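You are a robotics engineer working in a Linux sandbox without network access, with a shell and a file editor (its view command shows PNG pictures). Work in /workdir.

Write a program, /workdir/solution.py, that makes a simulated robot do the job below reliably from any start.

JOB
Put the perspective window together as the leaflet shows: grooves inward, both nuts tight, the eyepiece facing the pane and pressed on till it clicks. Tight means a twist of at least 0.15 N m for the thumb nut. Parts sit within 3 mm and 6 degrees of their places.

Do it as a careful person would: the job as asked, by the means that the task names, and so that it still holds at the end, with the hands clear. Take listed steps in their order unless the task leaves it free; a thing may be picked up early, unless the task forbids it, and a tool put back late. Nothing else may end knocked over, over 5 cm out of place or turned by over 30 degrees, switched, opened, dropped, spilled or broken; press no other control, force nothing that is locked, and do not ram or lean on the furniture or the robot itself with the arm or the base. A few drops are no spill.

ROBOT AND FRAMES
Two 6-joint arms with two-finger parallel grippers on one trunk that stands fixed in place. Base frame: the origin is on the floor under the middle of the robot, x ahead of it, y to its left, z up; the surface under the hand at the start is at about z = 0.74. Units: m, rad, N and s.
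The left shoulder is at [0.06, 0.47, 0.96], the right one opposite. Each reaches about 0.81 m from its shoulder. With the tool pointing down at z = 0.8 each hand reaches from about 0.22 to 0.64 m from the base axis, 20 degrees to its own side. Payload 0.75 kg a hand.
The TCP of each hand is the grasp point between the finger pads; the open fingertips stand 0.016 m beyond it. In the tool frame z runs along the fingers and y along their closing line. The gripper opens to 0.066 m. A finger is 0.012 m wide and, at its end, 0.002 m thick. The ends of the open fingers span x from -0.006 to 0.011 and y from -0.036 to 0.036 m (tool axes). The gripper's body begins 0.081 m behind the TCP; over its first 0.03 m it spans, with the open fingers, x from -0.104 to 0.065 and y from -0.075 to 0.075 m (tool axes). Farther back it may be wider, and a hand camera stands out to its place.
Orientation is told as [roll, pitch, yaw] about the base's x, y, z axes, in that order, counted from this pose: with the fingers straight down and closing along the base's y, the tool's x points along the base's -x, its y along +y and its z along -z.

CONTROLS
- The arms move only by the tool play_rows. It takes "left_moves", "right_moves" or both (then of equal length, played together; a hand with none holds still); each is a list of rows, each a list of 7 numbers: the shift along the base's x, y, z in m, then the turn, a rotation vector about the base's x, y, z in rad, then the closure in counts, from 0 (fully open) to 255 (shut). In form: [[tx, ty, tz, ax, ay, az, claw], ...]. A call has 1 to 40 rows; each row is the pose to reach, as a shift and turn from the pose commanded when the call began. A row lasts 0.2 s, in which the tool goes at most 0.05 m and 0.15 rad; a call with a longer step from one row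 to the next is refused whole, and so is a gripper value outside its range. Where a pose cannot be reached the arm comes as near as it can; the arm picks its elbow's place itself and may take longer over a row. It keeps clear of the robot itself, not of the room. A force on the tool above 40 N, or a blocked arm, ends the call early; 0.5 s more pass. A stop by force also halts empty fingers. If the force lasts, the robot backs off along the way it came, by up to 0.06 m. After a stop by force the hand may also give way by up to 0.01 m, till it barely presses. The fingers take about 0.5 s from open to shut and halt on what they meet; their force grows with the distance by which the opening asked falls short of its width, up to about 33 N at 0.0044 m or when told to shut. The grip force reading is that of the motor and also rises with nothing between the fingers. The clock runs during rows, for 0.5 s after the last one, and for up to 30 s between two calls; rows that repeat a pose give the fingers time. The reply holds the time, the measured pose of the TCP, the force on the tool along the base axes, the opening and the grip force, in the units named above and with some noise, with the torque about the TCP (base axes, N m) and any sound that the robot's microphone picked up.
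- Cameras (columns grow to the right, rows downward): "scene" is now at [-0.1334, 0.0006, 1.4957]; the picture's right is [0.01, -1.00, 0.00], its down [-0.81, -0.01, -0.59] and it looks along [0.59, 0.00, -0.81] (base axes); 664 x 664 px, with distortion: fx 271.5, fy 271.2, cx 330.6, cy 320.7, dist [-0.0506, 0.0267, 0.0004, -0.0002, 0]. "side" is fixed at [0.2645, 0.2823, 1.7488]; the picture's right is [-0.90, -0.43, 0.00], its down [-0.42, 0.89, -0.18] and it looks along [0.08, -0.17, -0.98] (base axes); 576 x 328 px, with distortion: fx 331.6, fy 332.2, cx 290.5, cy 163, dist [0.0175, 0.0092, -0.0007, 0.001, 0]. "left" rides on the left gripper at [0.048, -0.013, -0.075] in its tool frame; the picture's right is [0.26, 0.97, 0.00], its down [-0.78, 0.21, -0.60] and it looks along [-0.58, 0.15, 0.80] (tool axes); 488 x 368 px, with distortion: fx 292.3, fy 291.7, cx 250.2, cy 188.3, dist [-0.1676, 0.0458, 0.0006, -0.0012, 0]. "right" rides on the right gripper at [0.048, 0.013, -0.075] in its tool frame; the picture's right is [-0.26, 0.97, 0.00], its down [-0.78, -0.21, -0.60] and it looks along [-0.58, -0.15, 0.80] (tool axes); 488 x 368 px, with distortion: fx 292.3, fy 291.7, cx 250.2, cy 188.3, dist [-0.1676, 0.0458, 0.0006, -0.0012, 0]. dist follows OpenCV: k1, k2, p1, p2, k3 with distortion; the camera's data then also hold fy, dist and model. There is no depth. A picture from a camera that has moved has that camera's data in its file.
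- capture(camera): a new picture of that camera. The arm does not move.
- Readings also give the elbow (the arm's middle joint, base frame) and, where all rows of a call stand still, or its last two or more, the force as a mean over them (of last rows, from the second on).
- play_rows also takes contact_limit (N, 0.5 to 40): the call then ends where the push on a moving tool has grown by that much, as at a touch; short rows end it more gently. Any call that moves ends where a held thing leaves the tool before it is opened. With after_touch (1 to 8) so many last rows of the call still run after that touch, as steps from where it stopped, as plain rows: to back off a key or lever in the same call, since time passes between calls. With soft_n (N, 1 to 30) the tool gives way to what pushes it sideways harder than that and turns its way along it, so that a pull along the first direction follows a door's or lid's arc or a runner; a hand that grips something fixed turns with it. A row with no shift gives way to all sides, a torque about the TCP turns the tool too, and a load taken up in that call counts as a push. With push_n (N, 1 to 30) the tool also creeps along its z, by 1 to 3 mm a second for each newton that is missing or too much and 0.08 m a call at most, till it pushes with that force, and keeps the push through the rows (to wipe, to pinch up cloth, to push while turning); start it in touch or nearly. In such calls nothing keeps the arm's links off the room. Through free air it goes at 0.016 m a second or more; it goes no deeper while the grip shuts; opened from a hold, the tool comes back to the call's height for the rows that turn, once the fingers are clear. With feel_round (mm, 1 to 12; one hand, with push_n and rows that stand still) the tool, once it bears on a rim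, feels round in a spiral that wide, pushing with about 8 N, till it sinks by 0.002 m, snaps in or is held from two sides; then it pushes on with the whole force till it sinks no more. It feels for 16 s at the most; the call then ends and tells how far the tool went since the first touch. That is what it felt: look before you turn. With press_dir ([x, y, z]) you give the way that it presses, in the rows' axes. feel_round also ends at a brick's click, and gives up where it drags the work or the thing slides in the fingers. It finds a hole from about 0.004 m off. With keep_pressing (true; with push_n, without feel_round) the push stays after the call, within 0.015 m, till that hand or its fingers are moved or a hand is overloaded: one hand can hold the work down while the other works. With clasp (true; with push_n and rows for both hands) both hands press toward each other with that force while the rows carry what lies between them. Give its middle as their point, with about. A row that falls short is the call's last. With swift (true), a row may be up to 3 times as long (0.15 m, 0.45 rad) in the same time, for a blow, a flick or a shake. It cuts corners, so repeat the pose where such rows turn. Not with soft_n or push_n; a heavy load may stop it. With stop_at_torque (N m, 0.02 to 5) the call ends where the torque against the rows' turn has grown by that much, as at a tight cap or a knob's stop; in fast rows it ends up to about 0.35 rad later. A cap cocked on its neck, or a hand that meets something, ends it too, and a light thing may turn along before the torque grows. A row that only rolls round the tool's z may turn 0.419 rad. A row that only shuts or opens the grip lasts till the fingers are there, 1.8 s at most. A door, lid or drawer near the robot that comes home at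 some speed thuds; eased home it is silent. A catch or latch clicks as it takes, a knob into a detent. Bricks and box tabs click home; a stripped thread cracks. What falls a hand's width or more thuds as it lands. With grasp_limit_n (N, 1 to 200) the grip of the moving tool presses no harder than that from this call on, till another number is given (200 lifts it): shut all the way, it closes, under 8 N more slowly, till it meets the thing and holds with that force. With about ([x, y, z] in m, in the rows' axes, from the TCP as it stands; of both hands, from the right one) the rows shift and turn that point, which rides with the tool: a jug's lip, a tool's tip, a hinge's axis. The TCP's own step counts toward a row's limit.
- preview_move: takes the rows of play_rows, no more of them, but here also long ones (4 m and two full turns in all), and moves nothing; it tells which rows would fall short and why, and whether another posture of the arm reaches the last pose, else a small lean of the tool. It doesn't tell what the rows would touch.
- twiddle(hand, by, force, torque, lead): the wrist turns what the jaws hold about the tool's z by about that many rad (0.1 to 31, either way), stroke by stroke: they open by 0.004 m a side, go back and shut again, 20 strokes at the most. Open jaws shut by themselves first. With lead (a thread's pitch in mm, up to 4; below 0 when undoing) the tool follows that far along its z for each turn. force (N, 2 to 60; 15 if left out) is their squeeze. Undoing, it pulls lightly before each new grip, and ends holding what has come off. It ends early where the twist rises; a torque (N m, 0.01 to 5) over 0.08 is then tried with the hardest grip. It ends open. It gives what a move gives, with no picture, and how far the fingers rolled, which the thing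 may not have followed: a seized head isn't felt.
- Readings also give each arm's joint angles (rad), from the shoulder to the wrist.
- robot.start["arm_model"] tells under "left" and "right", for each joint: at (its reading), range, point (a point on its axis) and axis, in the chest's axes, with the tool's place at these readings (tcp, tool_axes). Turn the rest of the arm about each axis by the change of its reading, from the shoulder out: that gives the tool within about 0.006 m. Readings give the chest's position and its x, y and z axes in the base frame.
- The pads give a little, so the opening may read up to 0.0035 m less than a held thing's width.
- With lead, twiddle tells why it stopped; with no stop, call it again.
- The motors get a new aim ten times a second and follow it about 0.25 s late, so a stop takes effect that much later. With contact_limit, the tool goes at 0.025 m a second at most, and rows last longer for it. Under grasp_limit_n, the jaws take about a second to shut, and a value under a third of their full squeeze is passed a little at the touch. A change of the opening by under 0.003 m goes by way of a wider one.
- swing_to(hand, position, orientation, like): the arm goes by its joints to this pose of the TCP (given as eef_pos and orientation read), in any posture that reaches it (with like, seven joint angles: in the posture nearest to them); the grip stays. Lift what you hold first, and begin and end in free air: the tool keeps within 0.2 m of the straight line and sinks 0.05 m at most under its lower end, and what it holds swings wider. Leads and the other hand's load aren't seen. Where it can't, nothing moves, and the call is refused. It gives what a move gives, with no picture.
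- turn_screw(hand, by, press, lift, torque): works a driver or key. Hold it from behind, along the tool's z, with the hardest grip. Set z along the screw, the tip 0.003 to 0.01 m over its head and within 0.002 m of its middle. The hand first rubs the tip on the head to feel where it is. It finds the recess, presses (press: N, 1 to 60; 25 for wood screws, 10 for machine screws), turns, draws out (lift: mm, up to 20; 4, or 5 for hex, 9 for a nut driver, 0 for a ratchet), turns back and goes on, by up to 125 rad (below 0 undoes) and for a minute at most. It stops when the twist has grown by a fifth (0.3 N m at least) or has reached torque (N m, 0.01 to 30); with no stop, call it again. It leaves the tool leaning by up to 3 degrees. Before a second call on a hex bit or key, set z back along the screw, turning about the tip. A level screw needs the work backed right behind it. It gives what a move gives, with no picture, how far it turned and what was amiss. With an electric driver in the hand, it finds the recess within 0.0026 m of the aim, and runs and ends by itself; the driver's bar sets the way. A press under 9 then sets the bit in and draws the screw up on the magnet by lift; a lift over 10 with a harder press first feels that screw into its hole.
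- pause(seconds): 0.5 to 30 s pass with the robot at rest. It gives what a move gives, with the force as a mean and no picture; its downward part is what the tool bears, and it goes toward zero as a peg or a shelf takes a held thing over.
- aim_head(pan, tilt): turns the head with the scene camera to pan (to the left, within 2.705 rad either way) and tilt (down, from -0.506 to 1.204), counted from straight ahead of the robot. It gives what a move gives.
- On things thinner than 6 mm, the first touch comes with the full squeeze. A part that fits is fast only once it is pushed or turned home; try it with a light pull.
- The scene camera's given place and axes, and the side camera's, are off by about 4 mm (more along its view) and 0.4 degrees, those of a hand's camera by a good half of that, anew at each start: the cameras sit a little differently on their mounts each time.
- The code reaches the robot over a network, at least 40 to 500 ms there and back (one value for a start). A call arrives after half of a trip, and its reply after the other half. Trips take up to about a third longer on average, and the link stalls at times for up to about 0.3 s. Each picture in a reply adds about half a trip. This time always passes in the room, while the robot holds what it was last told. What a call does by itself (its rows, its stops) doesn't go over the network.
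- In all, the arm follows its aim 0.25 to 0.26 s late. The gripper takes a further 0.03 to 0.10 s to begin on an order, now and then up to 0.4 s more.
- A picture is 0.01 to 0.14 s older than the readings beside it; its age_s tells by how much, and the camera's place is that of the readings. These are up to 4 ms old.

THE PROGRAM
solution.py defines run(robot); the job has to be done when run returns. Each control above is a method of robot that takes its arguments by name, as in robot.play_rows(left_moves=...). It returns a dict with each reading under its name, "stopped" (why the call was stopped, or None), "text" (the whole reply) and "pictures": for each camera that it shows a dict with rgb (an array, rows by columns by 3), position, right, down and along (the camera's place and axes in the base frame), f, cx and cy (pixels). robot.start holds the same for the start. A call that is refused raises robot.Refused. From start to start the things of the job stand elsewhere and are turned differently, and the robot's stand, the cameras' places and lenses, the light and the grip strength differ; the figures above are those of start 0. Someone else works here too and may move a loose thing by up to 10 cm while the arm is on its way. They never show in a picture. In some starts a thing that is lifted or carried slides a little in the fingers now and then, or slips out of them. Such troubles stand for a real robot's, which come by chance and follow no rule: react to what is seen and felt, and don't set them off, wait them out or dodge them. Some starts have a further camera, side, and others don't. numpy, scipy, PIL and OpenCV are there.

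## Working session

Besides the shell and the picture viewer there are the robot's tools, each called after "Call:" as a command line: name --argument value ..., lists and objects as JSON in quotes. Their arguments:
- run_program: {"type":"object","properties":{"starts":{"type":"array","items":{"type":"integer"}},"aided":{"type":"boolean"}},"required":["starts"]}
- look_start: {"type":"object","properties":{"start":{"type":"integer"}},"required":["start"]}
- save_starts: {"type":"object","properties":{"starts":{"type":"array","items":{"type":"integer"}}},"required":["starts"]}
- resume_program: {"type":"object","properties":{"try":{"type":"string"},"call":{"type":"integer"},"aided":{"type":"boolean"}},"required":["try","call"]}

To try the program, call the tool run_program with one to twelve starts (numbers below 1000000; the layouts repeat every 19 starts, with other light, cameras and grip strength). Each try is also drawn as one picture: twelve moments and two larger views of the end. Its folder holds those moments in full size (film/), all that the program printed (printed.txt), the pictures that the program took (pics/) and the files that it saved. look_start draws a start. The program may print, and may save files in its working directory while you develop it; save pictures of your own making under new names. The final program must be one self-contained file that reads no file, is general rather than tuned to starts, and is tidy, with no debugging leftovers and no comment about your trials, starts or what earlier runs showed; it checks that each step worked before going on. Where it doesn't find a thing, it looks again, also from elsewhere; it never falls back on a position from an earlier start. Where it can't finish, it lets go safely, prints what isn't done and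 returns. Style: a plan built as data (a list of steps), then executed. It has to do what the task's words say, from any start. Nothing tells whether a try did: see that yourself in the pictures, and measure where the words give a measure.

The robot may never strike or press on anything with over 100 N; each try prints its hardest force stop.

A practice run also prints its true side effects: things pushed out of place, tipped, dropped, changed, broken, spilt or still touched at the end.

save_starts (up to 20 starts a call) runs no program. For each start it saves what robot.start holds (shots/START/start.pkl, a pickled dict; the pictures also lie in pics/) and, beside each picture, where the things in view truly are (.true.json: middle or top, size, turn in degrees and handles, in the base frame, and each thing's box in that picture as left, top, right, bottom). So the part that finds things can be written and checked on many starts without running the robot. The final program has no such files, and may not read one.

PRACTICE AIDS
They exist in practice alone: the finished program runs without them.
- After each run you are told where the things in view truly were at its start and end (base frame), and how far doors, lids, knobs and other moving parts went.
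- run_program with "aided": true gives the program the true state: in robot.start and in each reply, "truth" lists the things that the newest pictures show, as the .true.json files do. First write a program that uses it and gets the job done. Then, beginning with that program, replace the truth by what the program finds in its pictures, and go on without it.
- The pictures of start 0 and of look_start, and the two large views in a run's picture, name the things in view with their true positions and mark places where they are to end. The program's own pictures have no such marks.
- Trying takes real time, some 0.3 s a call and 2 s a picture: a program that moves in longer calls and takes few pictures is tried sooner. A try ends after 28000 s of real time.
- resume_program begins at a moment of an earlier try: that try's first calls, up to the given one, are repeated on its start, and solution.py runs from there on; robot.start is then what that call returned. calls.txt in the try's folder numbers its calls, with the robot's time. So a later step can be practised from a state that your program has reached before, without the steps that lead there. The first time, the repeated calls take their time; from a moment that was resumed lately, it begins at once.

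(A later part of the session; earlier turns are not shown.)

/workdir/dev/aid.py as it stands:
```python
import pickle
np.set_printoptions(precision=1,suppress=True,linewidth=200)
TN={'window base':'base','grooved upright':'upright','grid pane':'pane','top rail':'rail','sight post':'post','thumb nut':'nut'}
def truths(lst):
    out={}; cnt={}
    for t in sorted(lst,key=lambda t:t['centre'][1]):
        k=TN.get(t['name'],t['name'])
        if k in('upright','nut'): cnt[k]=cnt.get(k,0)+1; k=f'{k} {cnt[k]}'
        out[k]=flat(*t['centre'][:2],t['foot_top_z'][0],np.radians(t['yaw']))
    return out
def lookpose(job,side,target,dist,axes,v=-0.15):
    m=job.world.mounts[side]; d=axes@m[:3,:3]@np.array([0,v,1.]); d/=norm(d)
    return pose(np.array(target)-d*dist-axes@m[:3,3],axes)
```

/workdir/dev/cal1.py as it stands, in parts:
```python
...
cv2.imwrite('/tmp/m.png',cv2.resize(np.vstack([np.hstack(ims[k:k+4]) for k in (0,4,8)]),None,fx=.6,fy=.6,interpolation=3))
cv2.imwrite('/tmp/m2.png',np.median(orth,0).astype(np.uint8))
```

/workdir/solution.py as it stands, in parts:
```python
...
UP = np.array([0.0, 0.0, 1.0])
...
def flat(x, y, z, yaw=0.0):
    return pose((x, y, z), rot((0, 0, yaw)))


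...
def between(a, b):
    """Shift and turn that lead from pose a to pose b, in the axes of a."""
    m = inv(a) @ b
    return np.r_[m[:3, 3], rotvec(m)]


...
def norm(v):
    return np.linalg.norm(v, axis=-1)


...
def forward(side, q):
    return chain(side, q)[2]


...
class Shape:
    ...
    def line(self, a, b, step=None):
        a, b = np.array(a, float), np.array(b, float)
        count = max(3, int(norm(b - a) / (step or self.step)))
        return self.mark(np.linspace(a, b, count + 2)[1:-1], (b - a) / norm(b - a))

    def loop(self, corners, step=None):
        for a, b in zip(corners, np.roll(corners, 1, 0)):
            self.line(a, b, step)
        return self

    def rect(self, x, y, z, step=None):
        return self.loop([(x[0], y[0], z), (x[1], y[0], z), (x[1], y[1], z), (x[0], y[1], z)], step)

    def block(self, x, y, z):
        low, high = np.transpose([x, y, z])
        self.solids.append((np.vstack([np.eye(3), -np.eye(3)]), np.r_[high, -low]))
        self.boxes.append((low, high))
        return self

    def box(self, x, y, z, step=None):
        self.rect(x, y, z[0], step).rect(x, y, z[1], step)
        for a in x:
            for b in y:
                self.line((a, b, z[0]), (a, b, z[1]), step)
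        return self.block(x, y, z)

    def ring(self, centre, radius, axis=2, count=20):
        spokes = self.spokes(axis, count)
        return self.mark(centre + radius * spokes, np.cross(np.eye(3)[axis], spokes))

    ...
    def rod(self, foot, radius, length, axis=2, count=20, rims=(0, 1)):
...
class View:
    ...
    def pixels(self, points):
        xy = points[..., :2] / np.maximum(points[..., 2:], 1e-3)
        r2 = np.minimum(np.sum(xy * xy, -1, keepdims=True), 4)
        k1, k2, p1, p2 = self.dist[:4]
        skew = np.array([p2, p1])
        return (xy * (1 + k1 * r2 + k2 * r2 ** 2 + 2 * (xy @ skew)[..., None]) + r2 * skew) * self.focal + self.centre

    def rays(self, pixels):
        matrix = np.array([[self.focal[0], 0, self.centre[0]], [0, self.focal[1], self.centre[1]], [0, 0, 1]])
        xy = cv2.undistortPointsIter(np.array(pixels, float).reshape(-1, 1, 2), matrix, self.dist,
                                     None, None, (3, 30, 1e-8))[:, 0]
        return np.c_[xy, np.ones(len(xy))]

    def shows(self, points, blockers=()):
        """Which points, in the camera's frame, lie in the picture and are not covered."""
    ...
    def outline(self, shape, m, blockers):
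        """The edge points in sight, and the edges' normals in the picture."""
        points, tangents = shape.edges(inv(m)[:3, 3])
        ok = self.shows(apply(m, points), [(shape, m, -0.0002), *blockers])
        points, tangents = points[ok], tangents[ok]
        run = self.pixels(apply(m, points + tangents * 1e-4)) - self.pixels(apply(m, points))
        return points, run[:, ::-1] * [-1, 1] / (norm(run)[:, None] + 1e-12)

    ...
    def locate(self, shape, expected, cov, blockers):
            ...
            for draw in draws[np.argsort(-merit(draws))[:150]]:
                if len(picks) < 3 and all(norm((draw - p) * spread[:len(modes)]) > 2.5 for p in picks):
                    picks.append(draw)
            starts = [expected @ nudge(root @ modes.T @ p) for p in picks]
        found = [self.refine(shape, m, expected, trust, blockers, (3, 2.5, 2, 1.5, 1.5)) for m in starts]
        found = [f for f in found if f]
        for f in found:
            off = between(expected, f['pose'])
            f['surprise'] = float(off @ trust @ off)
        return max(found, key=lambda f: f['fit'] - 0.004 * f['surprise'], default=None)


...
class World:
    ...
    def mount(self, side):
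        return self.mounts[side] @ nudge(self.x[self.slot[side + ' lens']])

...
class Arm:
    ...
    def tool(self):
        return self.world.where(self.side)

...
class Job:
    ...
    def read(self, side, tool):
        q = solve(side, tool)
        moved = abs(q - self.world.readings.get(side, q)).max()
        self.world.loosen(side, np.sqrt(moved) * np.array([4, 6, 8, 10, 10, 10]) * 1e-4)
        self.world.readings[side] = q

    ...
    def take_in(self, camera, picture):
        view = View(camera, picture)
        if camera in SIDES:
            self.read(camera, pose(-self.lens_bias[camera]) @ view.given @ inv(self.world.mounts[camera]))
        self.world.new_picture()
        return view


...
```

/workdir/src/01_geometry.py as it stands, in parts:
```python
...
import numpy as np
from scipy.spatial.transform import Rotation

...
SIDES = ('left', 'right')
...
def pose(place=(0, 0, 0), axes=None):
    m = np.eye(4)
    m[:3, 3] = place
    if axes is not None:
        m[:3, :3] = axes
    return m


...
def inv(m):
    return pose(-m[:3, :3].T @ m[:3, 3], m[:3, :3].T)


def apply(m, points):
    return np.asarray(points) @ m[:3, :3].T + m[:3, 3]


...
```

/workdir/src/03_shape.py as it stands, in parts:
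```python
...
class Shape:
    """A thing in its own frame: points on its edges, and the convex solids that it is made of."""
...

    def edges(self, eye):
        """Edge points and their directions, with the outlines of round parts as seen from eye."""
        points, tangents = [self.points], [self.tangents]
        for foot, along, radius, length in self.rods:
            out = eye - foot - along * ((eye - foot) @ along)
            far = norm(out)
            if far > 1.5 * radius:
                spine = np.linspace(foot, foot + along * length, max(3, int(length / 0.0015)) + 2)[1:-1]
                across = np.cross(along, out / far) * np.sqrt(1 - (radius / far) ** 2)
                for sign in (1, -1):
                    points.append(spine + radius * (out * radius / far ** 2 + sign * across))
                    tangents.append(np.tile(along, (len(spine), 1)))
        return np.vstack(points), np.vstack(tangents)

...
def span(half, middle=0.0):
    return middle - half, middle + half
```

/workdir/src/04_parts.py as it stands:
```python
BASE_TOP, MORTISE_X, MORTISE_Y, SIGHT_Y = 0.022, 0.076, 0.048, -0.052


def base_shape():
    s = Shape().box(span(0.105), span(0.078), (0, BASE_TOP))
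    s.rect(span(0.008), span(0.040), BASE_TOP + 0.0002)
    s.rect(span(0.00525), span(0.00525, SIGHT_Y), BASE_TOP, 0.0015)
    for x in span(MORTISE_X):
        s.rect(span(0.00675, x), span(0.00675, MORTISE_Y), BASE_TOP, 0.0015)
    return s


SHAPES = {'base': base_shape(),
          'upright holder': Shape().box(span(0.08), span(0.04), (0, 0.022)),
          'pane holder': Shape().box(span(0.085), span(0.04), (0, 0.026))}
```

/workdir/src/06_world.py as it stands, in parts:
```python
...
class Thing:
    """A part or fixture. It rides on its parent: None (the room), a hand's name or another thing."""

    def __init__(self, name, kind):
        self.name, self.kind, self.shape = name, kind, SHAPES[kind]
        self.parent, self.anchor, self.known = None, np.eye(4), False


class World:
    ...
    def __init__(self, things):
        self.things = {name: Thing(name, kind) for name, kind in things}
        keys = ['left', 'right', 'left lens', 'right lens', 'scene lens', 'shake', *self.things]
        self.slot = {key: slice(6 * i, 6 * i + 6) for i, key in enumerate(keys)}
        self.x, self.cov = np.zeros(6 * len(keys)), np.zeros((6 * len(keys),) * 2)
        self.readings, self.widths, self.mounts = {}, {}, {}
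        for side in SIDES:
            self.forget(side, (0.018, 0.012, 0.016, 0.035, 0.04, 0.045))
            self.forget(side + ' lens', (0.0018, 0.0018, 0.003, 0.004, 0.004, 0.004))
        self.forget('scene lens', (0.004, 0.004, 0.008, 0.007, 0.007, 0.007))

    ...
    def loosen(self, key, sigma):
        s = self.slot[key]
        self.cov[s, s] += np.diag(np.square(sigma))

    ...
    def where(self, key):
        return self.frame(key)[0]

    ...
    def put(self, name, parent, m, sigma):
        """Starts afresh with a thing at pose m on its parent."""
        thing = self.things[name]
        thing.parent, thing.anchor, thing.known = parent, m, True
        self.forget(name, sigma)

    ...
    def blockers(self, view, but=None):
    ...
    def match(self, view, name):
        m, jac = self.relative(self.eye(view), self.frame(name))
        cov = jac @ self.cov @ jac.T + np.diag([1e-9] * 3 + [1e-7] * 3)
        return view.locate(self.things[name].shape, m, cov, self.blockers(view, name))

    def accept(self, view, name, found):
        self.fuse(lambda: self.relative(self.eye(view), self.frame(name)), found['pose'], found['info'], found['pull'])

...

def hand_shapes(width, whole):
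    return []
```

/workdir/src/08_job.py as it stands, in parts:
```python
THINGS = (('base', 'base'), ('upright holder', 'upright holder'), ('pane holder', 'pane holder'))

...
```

View /tmp/m.png

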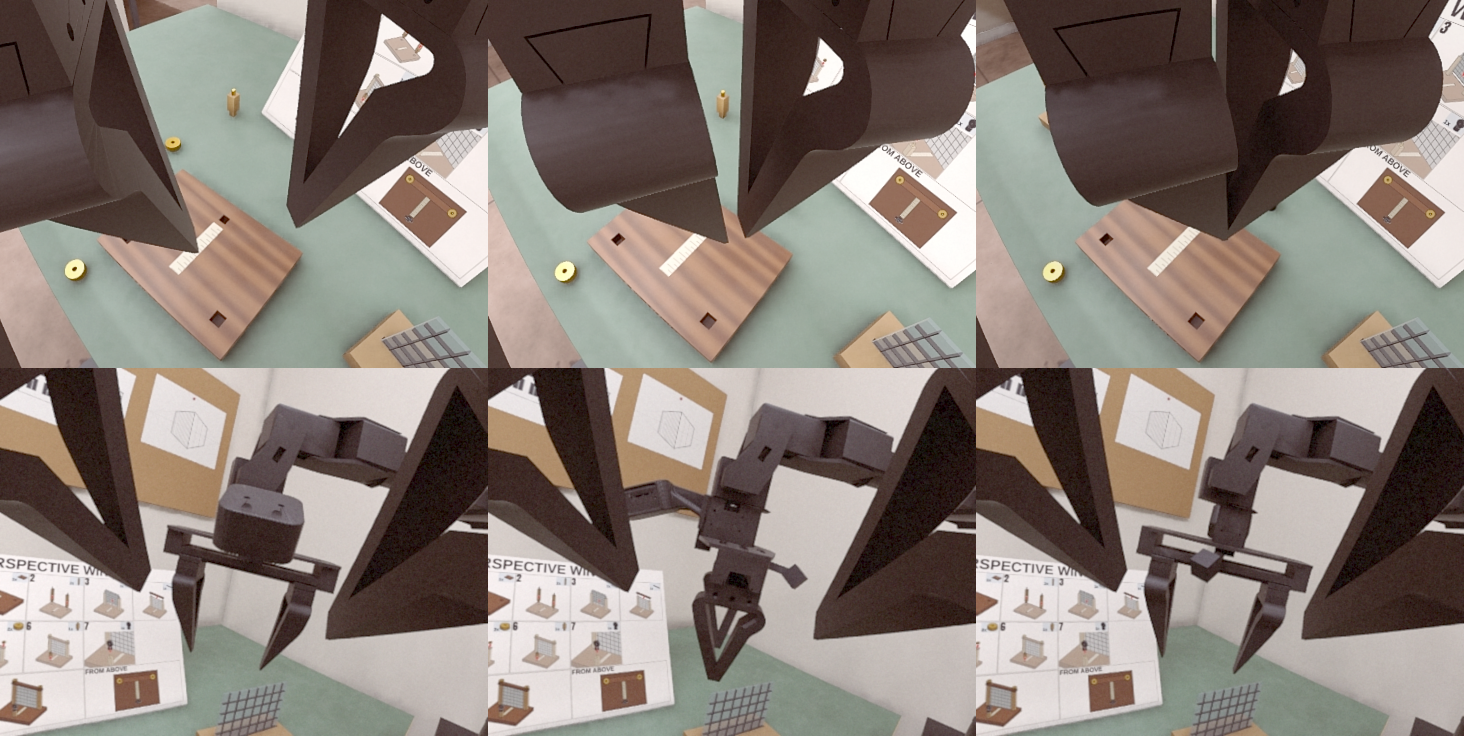

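```bash
cd /workdir
cat > dev/off.py <<'EOF'
from solution import *
def draw(job,v,names,sc=2,extra=()):
    w=job.world; im=cv2.resize(v.rgb[...,::-1],None,fx=sc,fy=sc,interpolation=cv2.INTER_CUBIC).copy(); back=inv(w.eye(v)[0])
    items=[(w.things[n].shape,back@w.where(n),w.blockers(v,n)) for n in names if w.things[n].known]+list(extra)
    for sh,m,bl in items:
        P,_=v.outline(sh,m,bl)
        for u in (v.pixels(apply(m,P))+.5)*sc-.5: cv2.circle(im,(int(round(u[0]*8)),int(round(u[1]*8))),5,(255,0,255),-1,cv2.LINE_AA,3)
    return im
def ortho(v,m,o,ex,ey,w,h,res,grid=0.01,gam=1):
    X,Y=np.meshgrid(np.arange(-w/2,w/2+1e-9,res),np.arange(h/2,-h/2-1e-9,-res))
    uv=v.pixels(apply(m,np.array(o)+X[...,None]*np.array(ex)+Y[...,None]*np.array(ey))).astype(np.float32)
    im=cv2.remap(v.rgb[...,::-1],uv,None,cv2.INTER_CUBIC); im=(255*(im/255.)**gam).astype(np.uint8)
    if grid:
        ox,oy=np.dot(o,ex),np.dot(o,ey)
        for a in np.arange(-30,31)*grid:
            for b in np.arange(-30,31)*grid:
                u=(int(round((a-ox+w/2)/res)),int(round((h/2-b+oy)/res))); cv2.circle(im,u,2 if abs(a)<1e-9 or abs(b)<1e-9 else 1,(255,255,0),-1)
    return im
def tile(ims,cols,out='/tmp/m.png'):
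    H=max(i.shape[0] for i in ims);W=max(i.shape[1] for i in ims); rows=(len(ims)+cols-1)//cols
    M=np.zeros((H*rows,W*cols,3),np.uint8)
    for k,i in enumerate(ims): M[k//cols*H:k//cols*H+i.shape[0],k%cols*W:k%cols*W+i.shape[1]]=i
    cv2.imwrite(out,M)
def replay(st,names,verbose=True,only=None):
    pics,sag,tr,start=pickle.load(open(f'runs/011_start{st}/log.pkl','rb'))
    class R: pass
    R.start=start; job=Job(R); w=job.world; out=[]
    for n in names: w.put(n,None,tr[n],(.0003,.0003,.00005,.0005,.0005,.005))
    for i,(tag,s,p,rd,wd) in enumerate(pics):
        for o in SIDES: job.read(o,forward(o,rd[o]))
        w.widths=wd; v=job.take_in(s,p); txt=''
        if tag=='pane' and 'pane holder' in names and pics[i-1][0]=='pane':
            w.loosen('pane holder',(.008,.008,0,0,0,.04))
        for n in names:
            f=w.match(v,n)
            if f:
                txt+=f" | {n} n{f['count']} {f['fit']:.2f} s{f['surprise']:.0f}"
                if f['fit']>0.5 and f['surprise']<40: w.accept(v,n,f)
        if verbose: print(i,tag,txt)
        out.append((v,w.eye(v)[0],{n:w.where(n) for n in list(names)+list(SIDES)},dict(wd)))
    return job,out,tr
EOF
python3 - <<'EOF'
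s=open('src/06_world.py').read()
s=s[:s.index('def hand_shapes')]
open('src/06_world.py','w').write(s)
s=open('src/03_shape.py').read()
s=s.replace('''    def edges(self, eye):''','''    def hull(self, corners):
        planes = np.unique(ConvexHull(corners).equations.round(7), axis=0)
        self.solids.append((planes[:, :3], -planes[:, 3]))
        return self

    def edges(self, eye):''')
open('src/03_shape.py','w').write(s)
s=open('src/01_geometry.py').read()
s=s.replace("from scipy.spatial.transform","from scipy.spatial import ConvexHull\nfrom scipy.spatial.transform")
open('src/01_geometry.py','w').write(s)
open('src/04_parts.py','a').write('''def finger_shape(sign):
    return Shape().hull([(x, sign * y, z) for xs, ys, z in ((span(0.007), (0, 0.002), 0.016), (span(0.032), (0, 0.024), -0.06))
                         for x in xs for y in ys])


FINGERS = {sign: finger_shape(sign) for sign in (1, -1)}


def hand_shapes(width, whole):
    return [(shape, pose((0, sign * width / 2, 0))) for sign, shape in FINGERS.items()]


''')
EOF
cat src/*.py dev/aid.py dev/x1.py > solution.py; cat > /tmp/a.py <<'EOF'
import sys,time; sys.path.insert(0,'dev')
from off import *
t=time.time()
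job,out,tr=replay(6,['base','upright holder','pane holder']); w=job.world
print(time.time()-t)
for k in ('left','left lens','right','right lens'): print(k,w.x[w.slot[k]]*1000,np.sqrt(np.diag(w.cov)[w.slot[k]])*1000)
ims=[]
for i,(ex,o) in zip((32,33,31),(((1,0,0),(0,.033,-.06)),((0,1,0),(0,0,-.06)),((0,1,0),(0,0,-.06)))):
    v,eye,P,wd=out[i]; m=inv(eye)@P['right']; print(inv(m)[:3,3]*1000)
    ims.append(ortho(v,m,o,ex,(0,0,-1),.24,.2,.0005,gam=.6))
tile(ims,3)
EOF
python3 /tmp/a.py
```

```text
0 base  | base n413 0.87 s0 | pane holder n229 0.83 s1
1 base  | base n370 0.88 s1 | pane holder n131 0.84 s1
2 base  | base n421 0.94 s0 | upright holder n19 0.96 s0 | pane holder n12 0.88 s0
3 base  | base n455 0.75 s1 | pane holder n140 0.78 s0
4 upright 1  | base n126 0.80 s0 | upright holder n225 0.87 s3
5 upright 1  | base n86 0.64 s0 | upright holder n225 0.85 s2
6 upright 1  | upright holder n225 0.85 s0
7 upright 1  | base n255 0.84 s0 | upright holder n181 0.80 s0 | pane holder n270 0.84 s0
8 upright 1  | base n125 0.64 s0 | upright holder n217 0.86 s1
9 upright 1  | upright holder n164 0.82 s1
10 upright 1  | upright holder n151 0.77 s0
11 base  | base n425 0.95 s3 | upright holder n34 0.89 s1 | pane holder n20 0.92 s1
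12 base  | base n377 0.96 s6 | upright holder n89 0.98 s1 | pane holder n32 0.71 s1
13 base  | base n449 0.87 s2 | upright holder n258 0.89 s0
14 base  | base n480 0.78 s2 | upright holder n104 0.90 s0
15 pane  | base n115 0.75 s1 | pane holder n228 0.74 s7
16 pane  | base n16 0.93 s1 | pane holder n229 0.69 s0
17 pane  | pane holder n217 0.82 s0
18 pane  | base n85 0.78 s0 | pane holder n213 0.70 s0
19 pane  | base n73 0.79 s4 | pane holder n182 0.76 s1
20 rail  | pane holder n119 0.88 s1
21 rail  | pane holder n121 0.87 s2
22 rail  | base n156 0.73 s0 | pane holder n161 0.83 s2
23 eyepiece  | base n21 0.96 s3
24 eyepiece  | base n51 0.87 s1
25 claw 0  | base n447 0.75 s4 | upright holder n57 0.96 s1 | pane holder n97 0.37 s1
26 claw 60  | base n442 0.75 s1 | pane holder n97 0.37 s3
27 claw 120  | base n436 0.78 s0 | pane holder n97 0.39 s3
28 claw 180  | base n399 0.76 s0 | pane holder n97 0.34 s2
29 claw 230  | base n415 0.78 s0 | pane holder n94 0.37 s1
30 claw 255  | base n429 0.79 s0 | upright holder n46 0.63 s1 | pane holder n94 0.39 s1
31 hand  | pane holder n79 0.64 s1
32 hand  | pane holder n79 0.62 s1
33 hand  | pane holder n79 0.63 s1
2.862628936767578
left [ 0.3 -0.5 -5.7 -1.6  8.5 -1.8] [1.1 2.5 2.7 1.8 2.3 4.6]
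left lens [-0.9  1.3  0.1 -2.4 -0.1  0.3] [0.3 0.4 0.5 1.1 2.5 3.2]
right [ 12.2  -3.4   9.7 -21.7 -33.9 -35.1] [1.2 2.  2.9 2.3 2.8 4.6]
right lens [ 2.4 -0.1 -4.1 -3.3  0.8 -0.4] [0.3 0.3 0.4 0.9 2.5 3.2]
[ -15.3  261.5 -110. ]
[ 261.1    7.6 -110.3]
[-262.5    2.5 -110.3]
```

View /tmp/m.png

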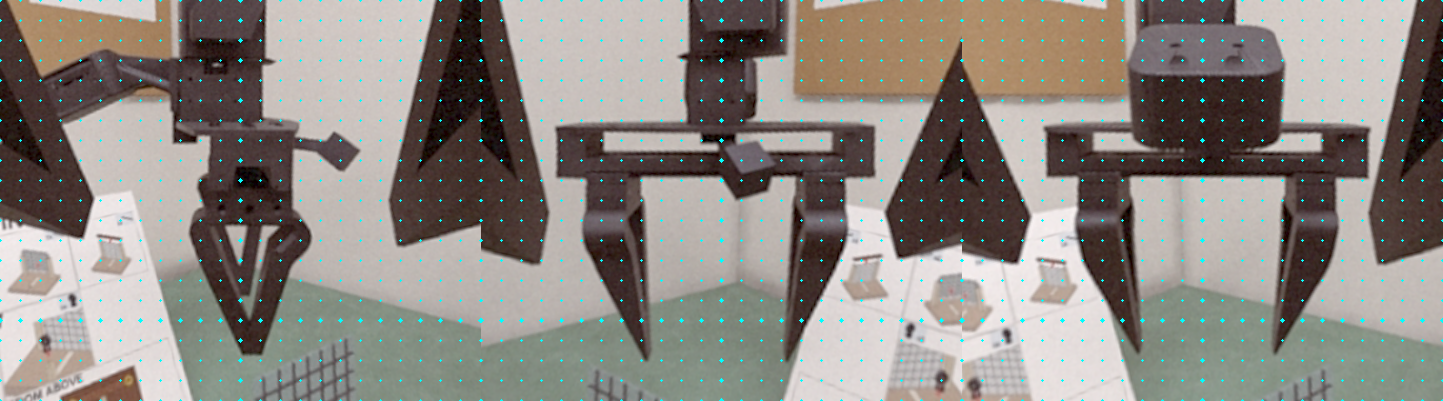

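```bash
cd /workdir; python3 - <<'EOF'
s=open('src/04_parts.py').read()
a=s.index("    return Shape().hull([(x, sign"); b=s.index("FINGERS = {")
s=s[:a]+'''    sections = (((-0.0055, 0.0075), (0, 0.003), 0.0165), ((-0.025, 0.029), (0.001, 0.031), -0.039),
                ((-0.027, 0.029), (0.001, 0.031), -0.048), ((-0.024, 0.021), (0.002, 0.03), -0.072))
    return Shape().hull([(x, sign * y, z) for xs, ys, z in sections for x in xs for y in ys])


'''+s[b:]
open('src/04_parts.py','w').write(s)
EOF
cat src/*.py dev/aid.py dev/x1.py > solution.py; cat > /tmp/a.py <<'EOF'
import sys,time; sys.path.insert(0,'dev')
from off import *
job,out,tr=replay(6,['base','upright holder','pane holder'],False); w=job.world
ims=[]
for i in (2,25,27,29):
    v,eye,P,wd=out[i]; w.widths=wd
    uv=np.stack(np.meshgrid(np.arange(488),np.arange(368)),-1).reshape(-1,2)
    pts=v.rays(uv)*0.3; tool=inv(w.mount(v.camera))
    ok=v.shows(pts,[(s,tool@m,0.0005) for s,m in hand_shapes(wd[v.camera],False)]).reshape(368,488)
    im=(255*(v.rgb[...,::-1]/255.)**.6).astype(np.uint8); im[cv2.Canny(ok.astype(np.uint8)*255,10,20)>0]=(0,255,0); ims.append(cv2.resize(im,None,fx=.75,fy=.75,interpolation=3))
tile(ims,4)
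ims=[]
for i in (5,8,9,6):
    v,eye,P,wd=out[i]; m=inv(eye)@tr['upright 1']; m=inv(eye)@P['upright holder']@flat(0,0,.008,-np.pi/2); e=inv(m)[:3,3]; print(e*1000)
    if abs(e[0])>abs(e[1]): ims.append(ortho(v,m,(.01,0,.08),(0,1,0),(0,0,1),.04,.17,.00025))
    else: ims.append(ortho(v,m,(0,.01*np.sign(e[1]),.08),(1,0,0),(0,0,1),.04,.17,.00025))
    ims.append(ortho(v,m,(0,0,.08),np.cross(UP,e)/norm(e[:2]),(0,0,1),.04,.17,.00025))
v,eye,P,wd=out[10]; print(inv(inv(eye)@P['upright holder'])[:3,3])
cv2.imwrite('/tmp/u.png',v.rgb[::-1,::-1,::-1])
ims.append(cv2.resize(v.rgb[::-1,::-1,::-1][130:300,200:290],None,fx=4,fy=4,interpolation=2)[:,:161*2])
cv2.imwrite('/tmp/m2.png',np.hstack([i[:680] for i in ims]))
print(between(P['upright holder'],tr['upright 1'])*1000,between(P['upright holder'],tr['upright 2'])*1000)
EOF
python3 /tmp/a.py
```

```text
[ 89.  -28.  298.8]
[142.8 -59.7 278.7]
[147.3  44.3 248.9]
[ 77.4  51.3 297.8]
[-0.  -0.   0.3]
[    0.1     0.2     8.     -0.1    -0.  -1566.1] [  -55.2     0.7     8.     -0.1    -0.  -1566.1]
```

View /tmp/m.png

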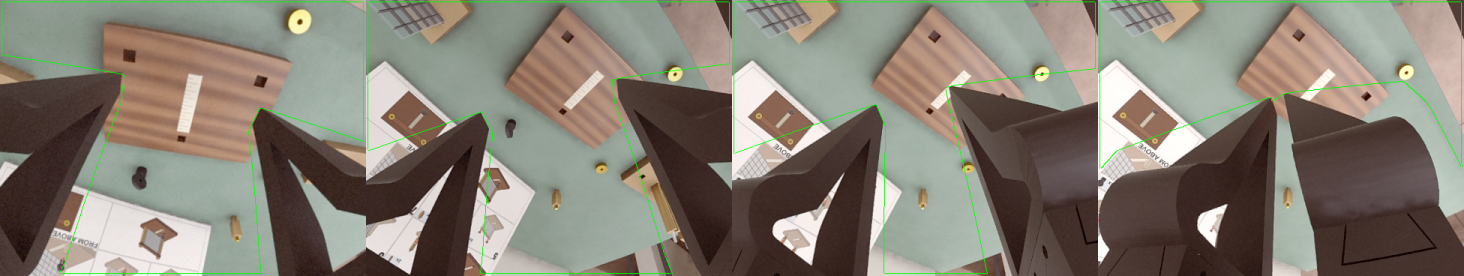

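View /tmp/m2.png

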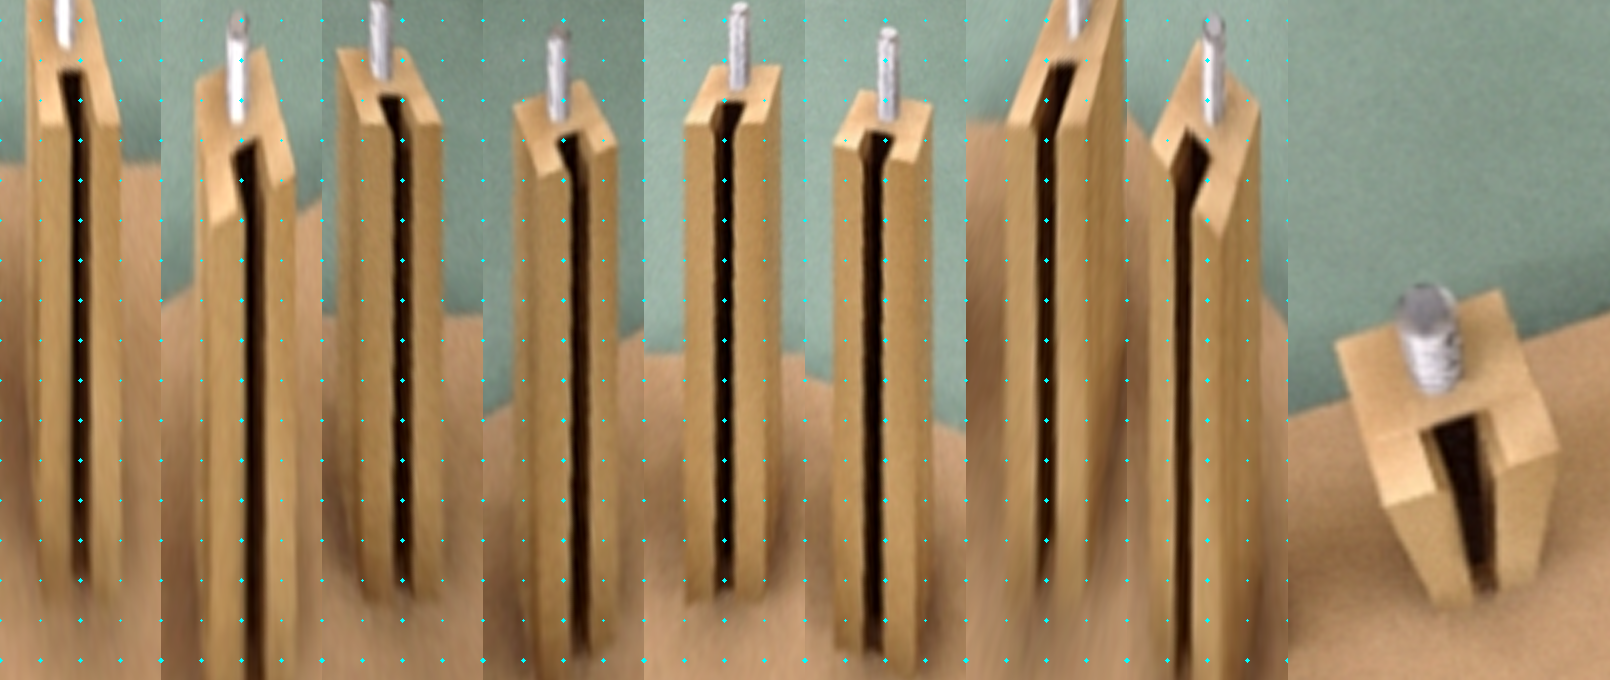

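```bash
cd /workdir; cat > /tmp/a.py <<'EOF'
import sys,time; sys.path.insert(0,'dev')
from off import *
job,out,tr=replay(6,['base','upright holder','pane holder'],False); w=job.world
job0,out0,tr0=replay(0,['base','upright holder','pane holder'],False)
ims=[]
v,eye,P,wd=out[10]; m=inv(eye)@P['upright holder']@flat(0,0,.008,-np.pi/2)
ims.append(ortho(v,m,(0,0,.134),(0,1,0),(-1,0,0),.032,.032,.0001,.005))
v,eye,P,wd=out0[9]; m=inv(eye)@P['upright holder']@flat(0,0,.008,-np.pi/2)
ims.append(ortho(v,m,(0,0,.134),(0,1,0),(-1,0,0),.032,.032,.0001,.005))
v,eye,P,wd=out0[20]; m=inv(eye)@tr0['nut 1']; e=inv(m)[:3,3]
ims.append(ortho(v,m,(0,0,.014),(1,0,0),(0,1,0),.032,.032,.0001,.005))
v,eye,P,wd=out[2]; m=inv(eye)@tr['nut 1']; e=inv(m)[:3,3]
ims.append(ortho(v,m,(0,0,.014),(1,0,0),(0,1,0),.032,.032,.0001,.005))
top=np.hstack(ims); ims=[]
for o,t,i in ((out,tr,20),(out0,tr0,16)):
    v,eye,P,wd=o[i]; m=inv(eye)@t['rail']; ims.append(ortho(v,m,(0,0,.01),(1,0,0),(0,1,0),.2,.05,.2/1283,.01)[:,:1284])
cv2.imwrite('/tmp/m.png',np.vstack([top[:,:1284]]+ims))
ims=[]
for n,idx,hh in (('post',(20,21),.066),('eyepiece',(22,23),.066)):
  for i in idx:
    v,eye,P,wd=out0[i]; m=inv(eye)@tr0[n]; e=inv(m)[:3,3]; print(n,e*1000)
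    if n=='post':
        if abs(e[0])>abs(e[1]): ims.append(ortho(v,m,(.008*np.sign(e[0]),0,.029),(0,1,0),(0,0,1),.03,hh,.000125,.005))
        else: ims.append(ortho(v,m,(0,.008*np.sign(e[1]),.029),(1,0,0),(0,0,1),.03,hh,.000125,.005))
    ims.append(ortho(v,m,(0,0,.029),np.cross(UP,e)/norm(e[:2]),(0,0,1),.03,hh,.000125,.005,gam=.6 if n!='post' else 1))
cv2.imwrite('/tmp/m2.png',np.hstack(ims))
EOF
python3 /tmp/a.py
```

```text
post [-84.8 -80.  104.7]
post [-115.   -33.7   98.9]
eyepiece [-53.6  34.7 144.7]
eyepiece [-116.4    2.9   95.5]
```

View /tmp/m.png

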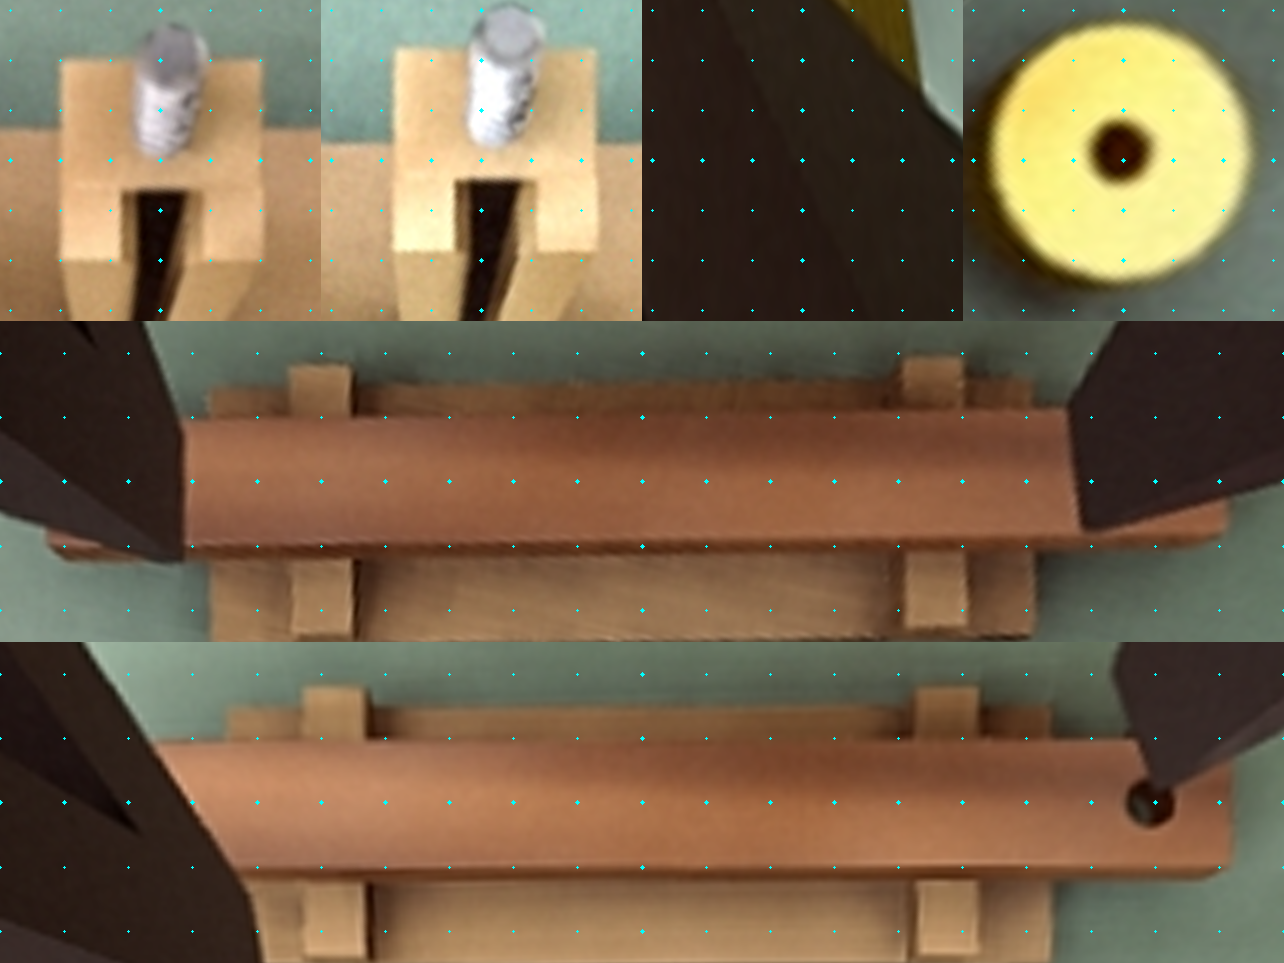

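View /tmp/m2.png

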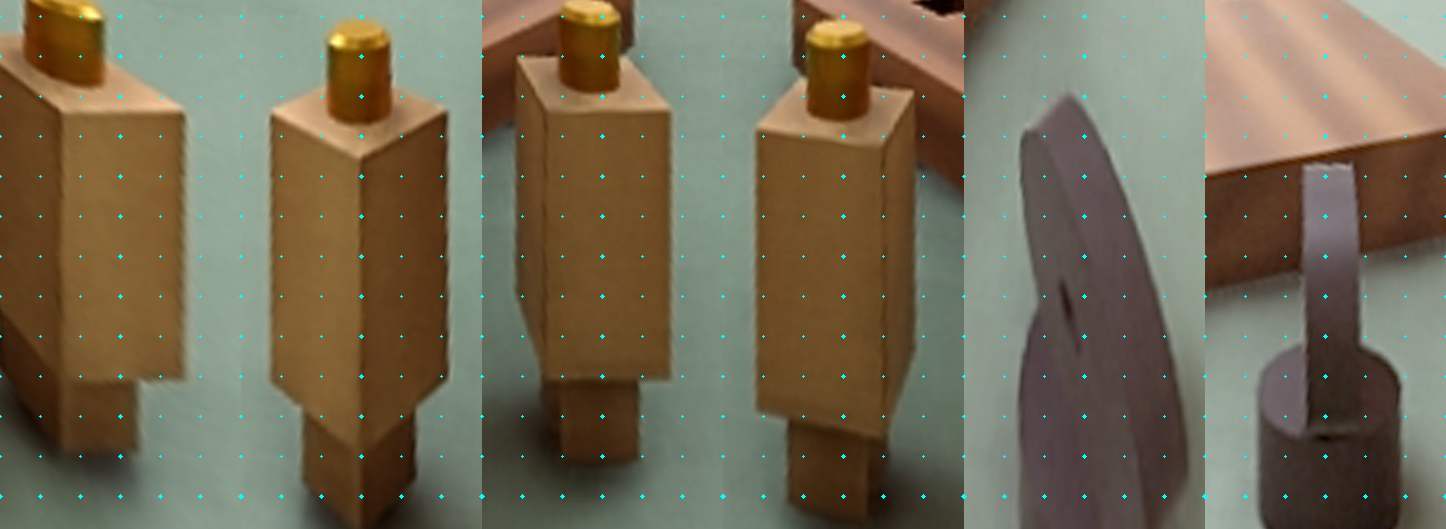

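```bash
cd /workdir; cat > src/04_parts.py <<'EOF'
BASE_TOP, MORTISE_X, MORTISE_Y, SIGHT_Y = 0.022, 0.076, 0.048, -0.052
TENON, UPRIGHT_TOP, STUD_TOP, STUD_X = 0.014, 0.134, 0.155, -0.003
PANE_HEIGHT, RAIL_THICK, NUT_HEIGHT, POST_TOP, PIN_TOP = 0.119, 0.010, 0.014, 0.048, 0.058


def base_shape():
    s = Shape().box(span(0.105), span(0.078), (0, BASE_TOP))
    s.rect(span(0.008), span(0.040), BASE_TOP + 0.0002)
    s.rect(span(0.00525), span(0.00525, SIGHT_Y), BASE_TOP, 0.0015)
    for x in span(MORTISE_X):
        s.rect(span(0.00675, x), span(0.00675, MORTISE_Y), BASE_TOP, 0.0015)
    return s


def upright_shape():
    """The groove is in the face toward +x."""
    s = Shape().block(span(0.01), span(0.01), (TENON, UPRIGHT_TOP)).box(span(0.0065), span(0.0065), (0, TENON), 0.002)
    s.rect(span(0.01), span(0.01), TENON, 0.002)
    top = ((0.01, 0.004), (0.01, 0.01), (-0.01, 0.01), (-0.01, -0.01), (0.01, -0.01), (0.01, -0.004), (0.003, -0.004), (0.003, 0.004))
    s.loop([(x, y, UPRIGHT_TOP) for x, y in top], 0.0015)
    for sign in (1, -1):
        s.line((0.01, sign * 0.0023, TENON), (0.01, sign * 0.0023, UPRIGHT_TOP - 0.008))
        for x in span(0.01):
            s.line((x, sign * 0.01, TENON), (x, sign * 0.01, UPRIGHT_TOP))
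    return s.rod((STUD_X, 0, UPRIGHT_TOP), 0.0029, STUD_TOP - UPRIGHT_TOP, count=10, rims=(1,))


def pane_shape():
    return Shape().box(span(0.0725), span(0.002), (0, PANE_HEIGHT))


def rail_shape():
    s = Shape().box(span(0.092), span(0.01), (0, RAIL_THICK), 0.0025)
    for x in span(MORTISE_X - STUD_X):
        s.ring((x, 0, RAIL_THICK), 0.00375, count=14)
    return s


def rest_shape():
    s = Shape().box(span(0.07), span(0.022), (0, 0.004))
    for x in span(0.05):
        s.box(span(0.005, x), span(0.022), (0.004, 0.014))
    return s


def post_shape():
    s = Shape(0.0015).box(span(0.008), span(0.008), (TENON, POST_TOP)).box(span(0.005), span(0.005), (0, TENON))
    return s.rod((0, 0, POST_TOP), 0.004, 0.009, count=16)


def eyepiece_shape():
    """The disc faces along y."""
    return Shape().rod((0, 0, 0), 0.009, 0.013, count=30).rod((0, -0.003, 0.026), 0.014, 0.006, axis=1, count=44)


def nut_shape():
    return Shape().rod((0, 0, 0), 0.0123, NUT_HEIGHT, count=44).ring((0, 0, NUT_HEIGHT), 0.003, count=14)


SHAPES = {'base': base_shape(), 'upright': upright_shape(), 'pane': pane_shape(), 'rail': rail_shape(),
          'nut': nut_shape(), 'post': post_shape(), 'eyepiece': eyepiece_shape(), 'rail rest': rest_shape(),
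          'upright holder': Shape().box(span(0.08), span(0.04), (0, 0.022)).rect(span(0.00675, 0.055), span(0.00675), 0.022, 0.0015),
          'pane holder': Shape().box(span(0.085), span(0.04), (0, 0.026))}


def finger_shape(sign):
    s = Shape()
    for sections in ((((-0.0055, 0.0075), (0, 0.003), 0.0165), ((-0.025, 0.021), (0.003, 0.026), -0.036)),
                     (((-0.025, 0.024), (0.004, 0.029), -0.034), ((-0.027, 0.028), (0.006, 0.031), -0.043),
                      ((-0.024, 0.021), (0.003, 0.031), -0.072))):
        s.hull([(x, sign * y, z) for xs, ys, z in sections for x in xs for y in ys])
    return s


FINGERS = {sign: finger_shape(sign) for sign in (1, -1)}


def hand_shapes(width, whole):
    return [(shape, pose((0, sign * width / 2, 0))) for sign, shape in FINGERS.items()]


EOF
python3 - <<'EOF'
s=open('src/08_job.py').read()
s=s.replace("""THINGS = (('base', 'base'), ('upright holder', 'upright holder'), ('pane holder', 'pane holder'))""",
"""THINGS = ('base', 'upright holder', 'pane holder', 'rail', 'rail rest', 'upright 1', 'upright 2', 'pane',
          'post', 'eyepiece', 'nut 1', 'nut 2')""")
open('src/08_job.py','w').write(s)
s=open('src/06_world.py').read()
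s=s.replace("""    def __init__(self, name, kind):
        self.name, self.kind, self.shape = name, kind, SHAPES[kind]
""","""    def __init__(self, name):
        self.name, self.kind = name, name.rstrip(' 12')
        self.shape = SHAPES[self.kind]
""").replace("{name: Thing(name, kind) for name, kind in things}","{name: Thing(name) for name in things}")
open('src/06_world.py','w').write(s)
EOF
cat src/*.py dev/aid.py dev/x1.py > solution.py; cat > /tmp/a.py <<'EOF'
import sys,time; sys.path.insert(0,'dev')
from off import *
N=['base','upright holder','pane holder','rail','rail rest','upright 1','upright 2','post','eyepiece','nut 1','nut 2']
job,out,tr=replay(6,N,False); w=job.world
job0,out0,tr0=replay(0,N,False)
ims=[]
for i in (2,25,27,29):
    v,eye,P,wd=out[i]; w.widths=wd
    uv=np.stack(np.meshgrid(np.arange(488),np.arange(368)),-1).reshape(-1,2)
    pts=v.rays(uv)*0.3; tool=inv(w.mount(v.camera))
    ok=v.shows(pts,[(s,tool@m,0.0005) for s,m in hand_shapes(wd[v.camera],False)]).reshape(368,488)
    im=(255*(v.rgb[...,::-1]/255.)**.6).astype(np.uint8); im[cv2.Canny(ok.astype(np.uint8)*255,10,20)>0]=(0,255,0); ims.append(cv2.resize(im,None,fx=.7,fy=.7,interpolation=3))
row0=np.hstack(ims)[:,:1360]
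def crop(o,i,n,S=340):
    v,eye,P,wd=o[i]; m=inv(eye)@P[n]; sh=SHAPES[n.rstrip(' 12')]
    p,_=v.outline(sh,m,[]); uv=v.pixels(apply(m,p)); c=(uv.max(0)+uv.min(0))/2; r=(uv.max(0)-uv.min(0)).max()/2+6; s=S/2/r
    im=cv2.warpAffine(v.rgb[...,::-1],np.array([[-s,0,S/2+s*c[0]],[0,-s,S/2+s*c[1]]]),(S,S),flags=cv2.INTER_CUBIC); im=(255*(im/255.)**.7).astype(np.uint8)
    for u in S/2-(uv-c)*s: cv2.circle(im,(int(u[0]*8),int(u[1]*8)),8,(255,0,255),-1,cv2.LINE_AA,3)
    return im
row1=np.hstack([crop(out0,22,'eyepiece'),crop(out0,23,'eyepiece'),crop(out0,19,'nut 1'),crop(out0,17,'rail rest')])
ims=[]
for i in (15,18):
    v,eye,P,wd=out[i]; m=inv(eye)@P['pane holder']@pose((0,0,.006)); e=inv(m)[:3,3]; print(e*1000)
    ims.append(ortho(v,m,(0,0.002*np.sign(e[1]),.06),(1,0,0),(0,0,1),.17,.13,.00025)[:,:680])
cv2.imwrite('/tmp/m.png',np.vstack([row0,row1,np.hstack(ims)]))
EOF
python3 /tmp/a.py
```

```text
[  36.8 -116.8  299.8]
[ 80.4 -51.3 277.2]
```

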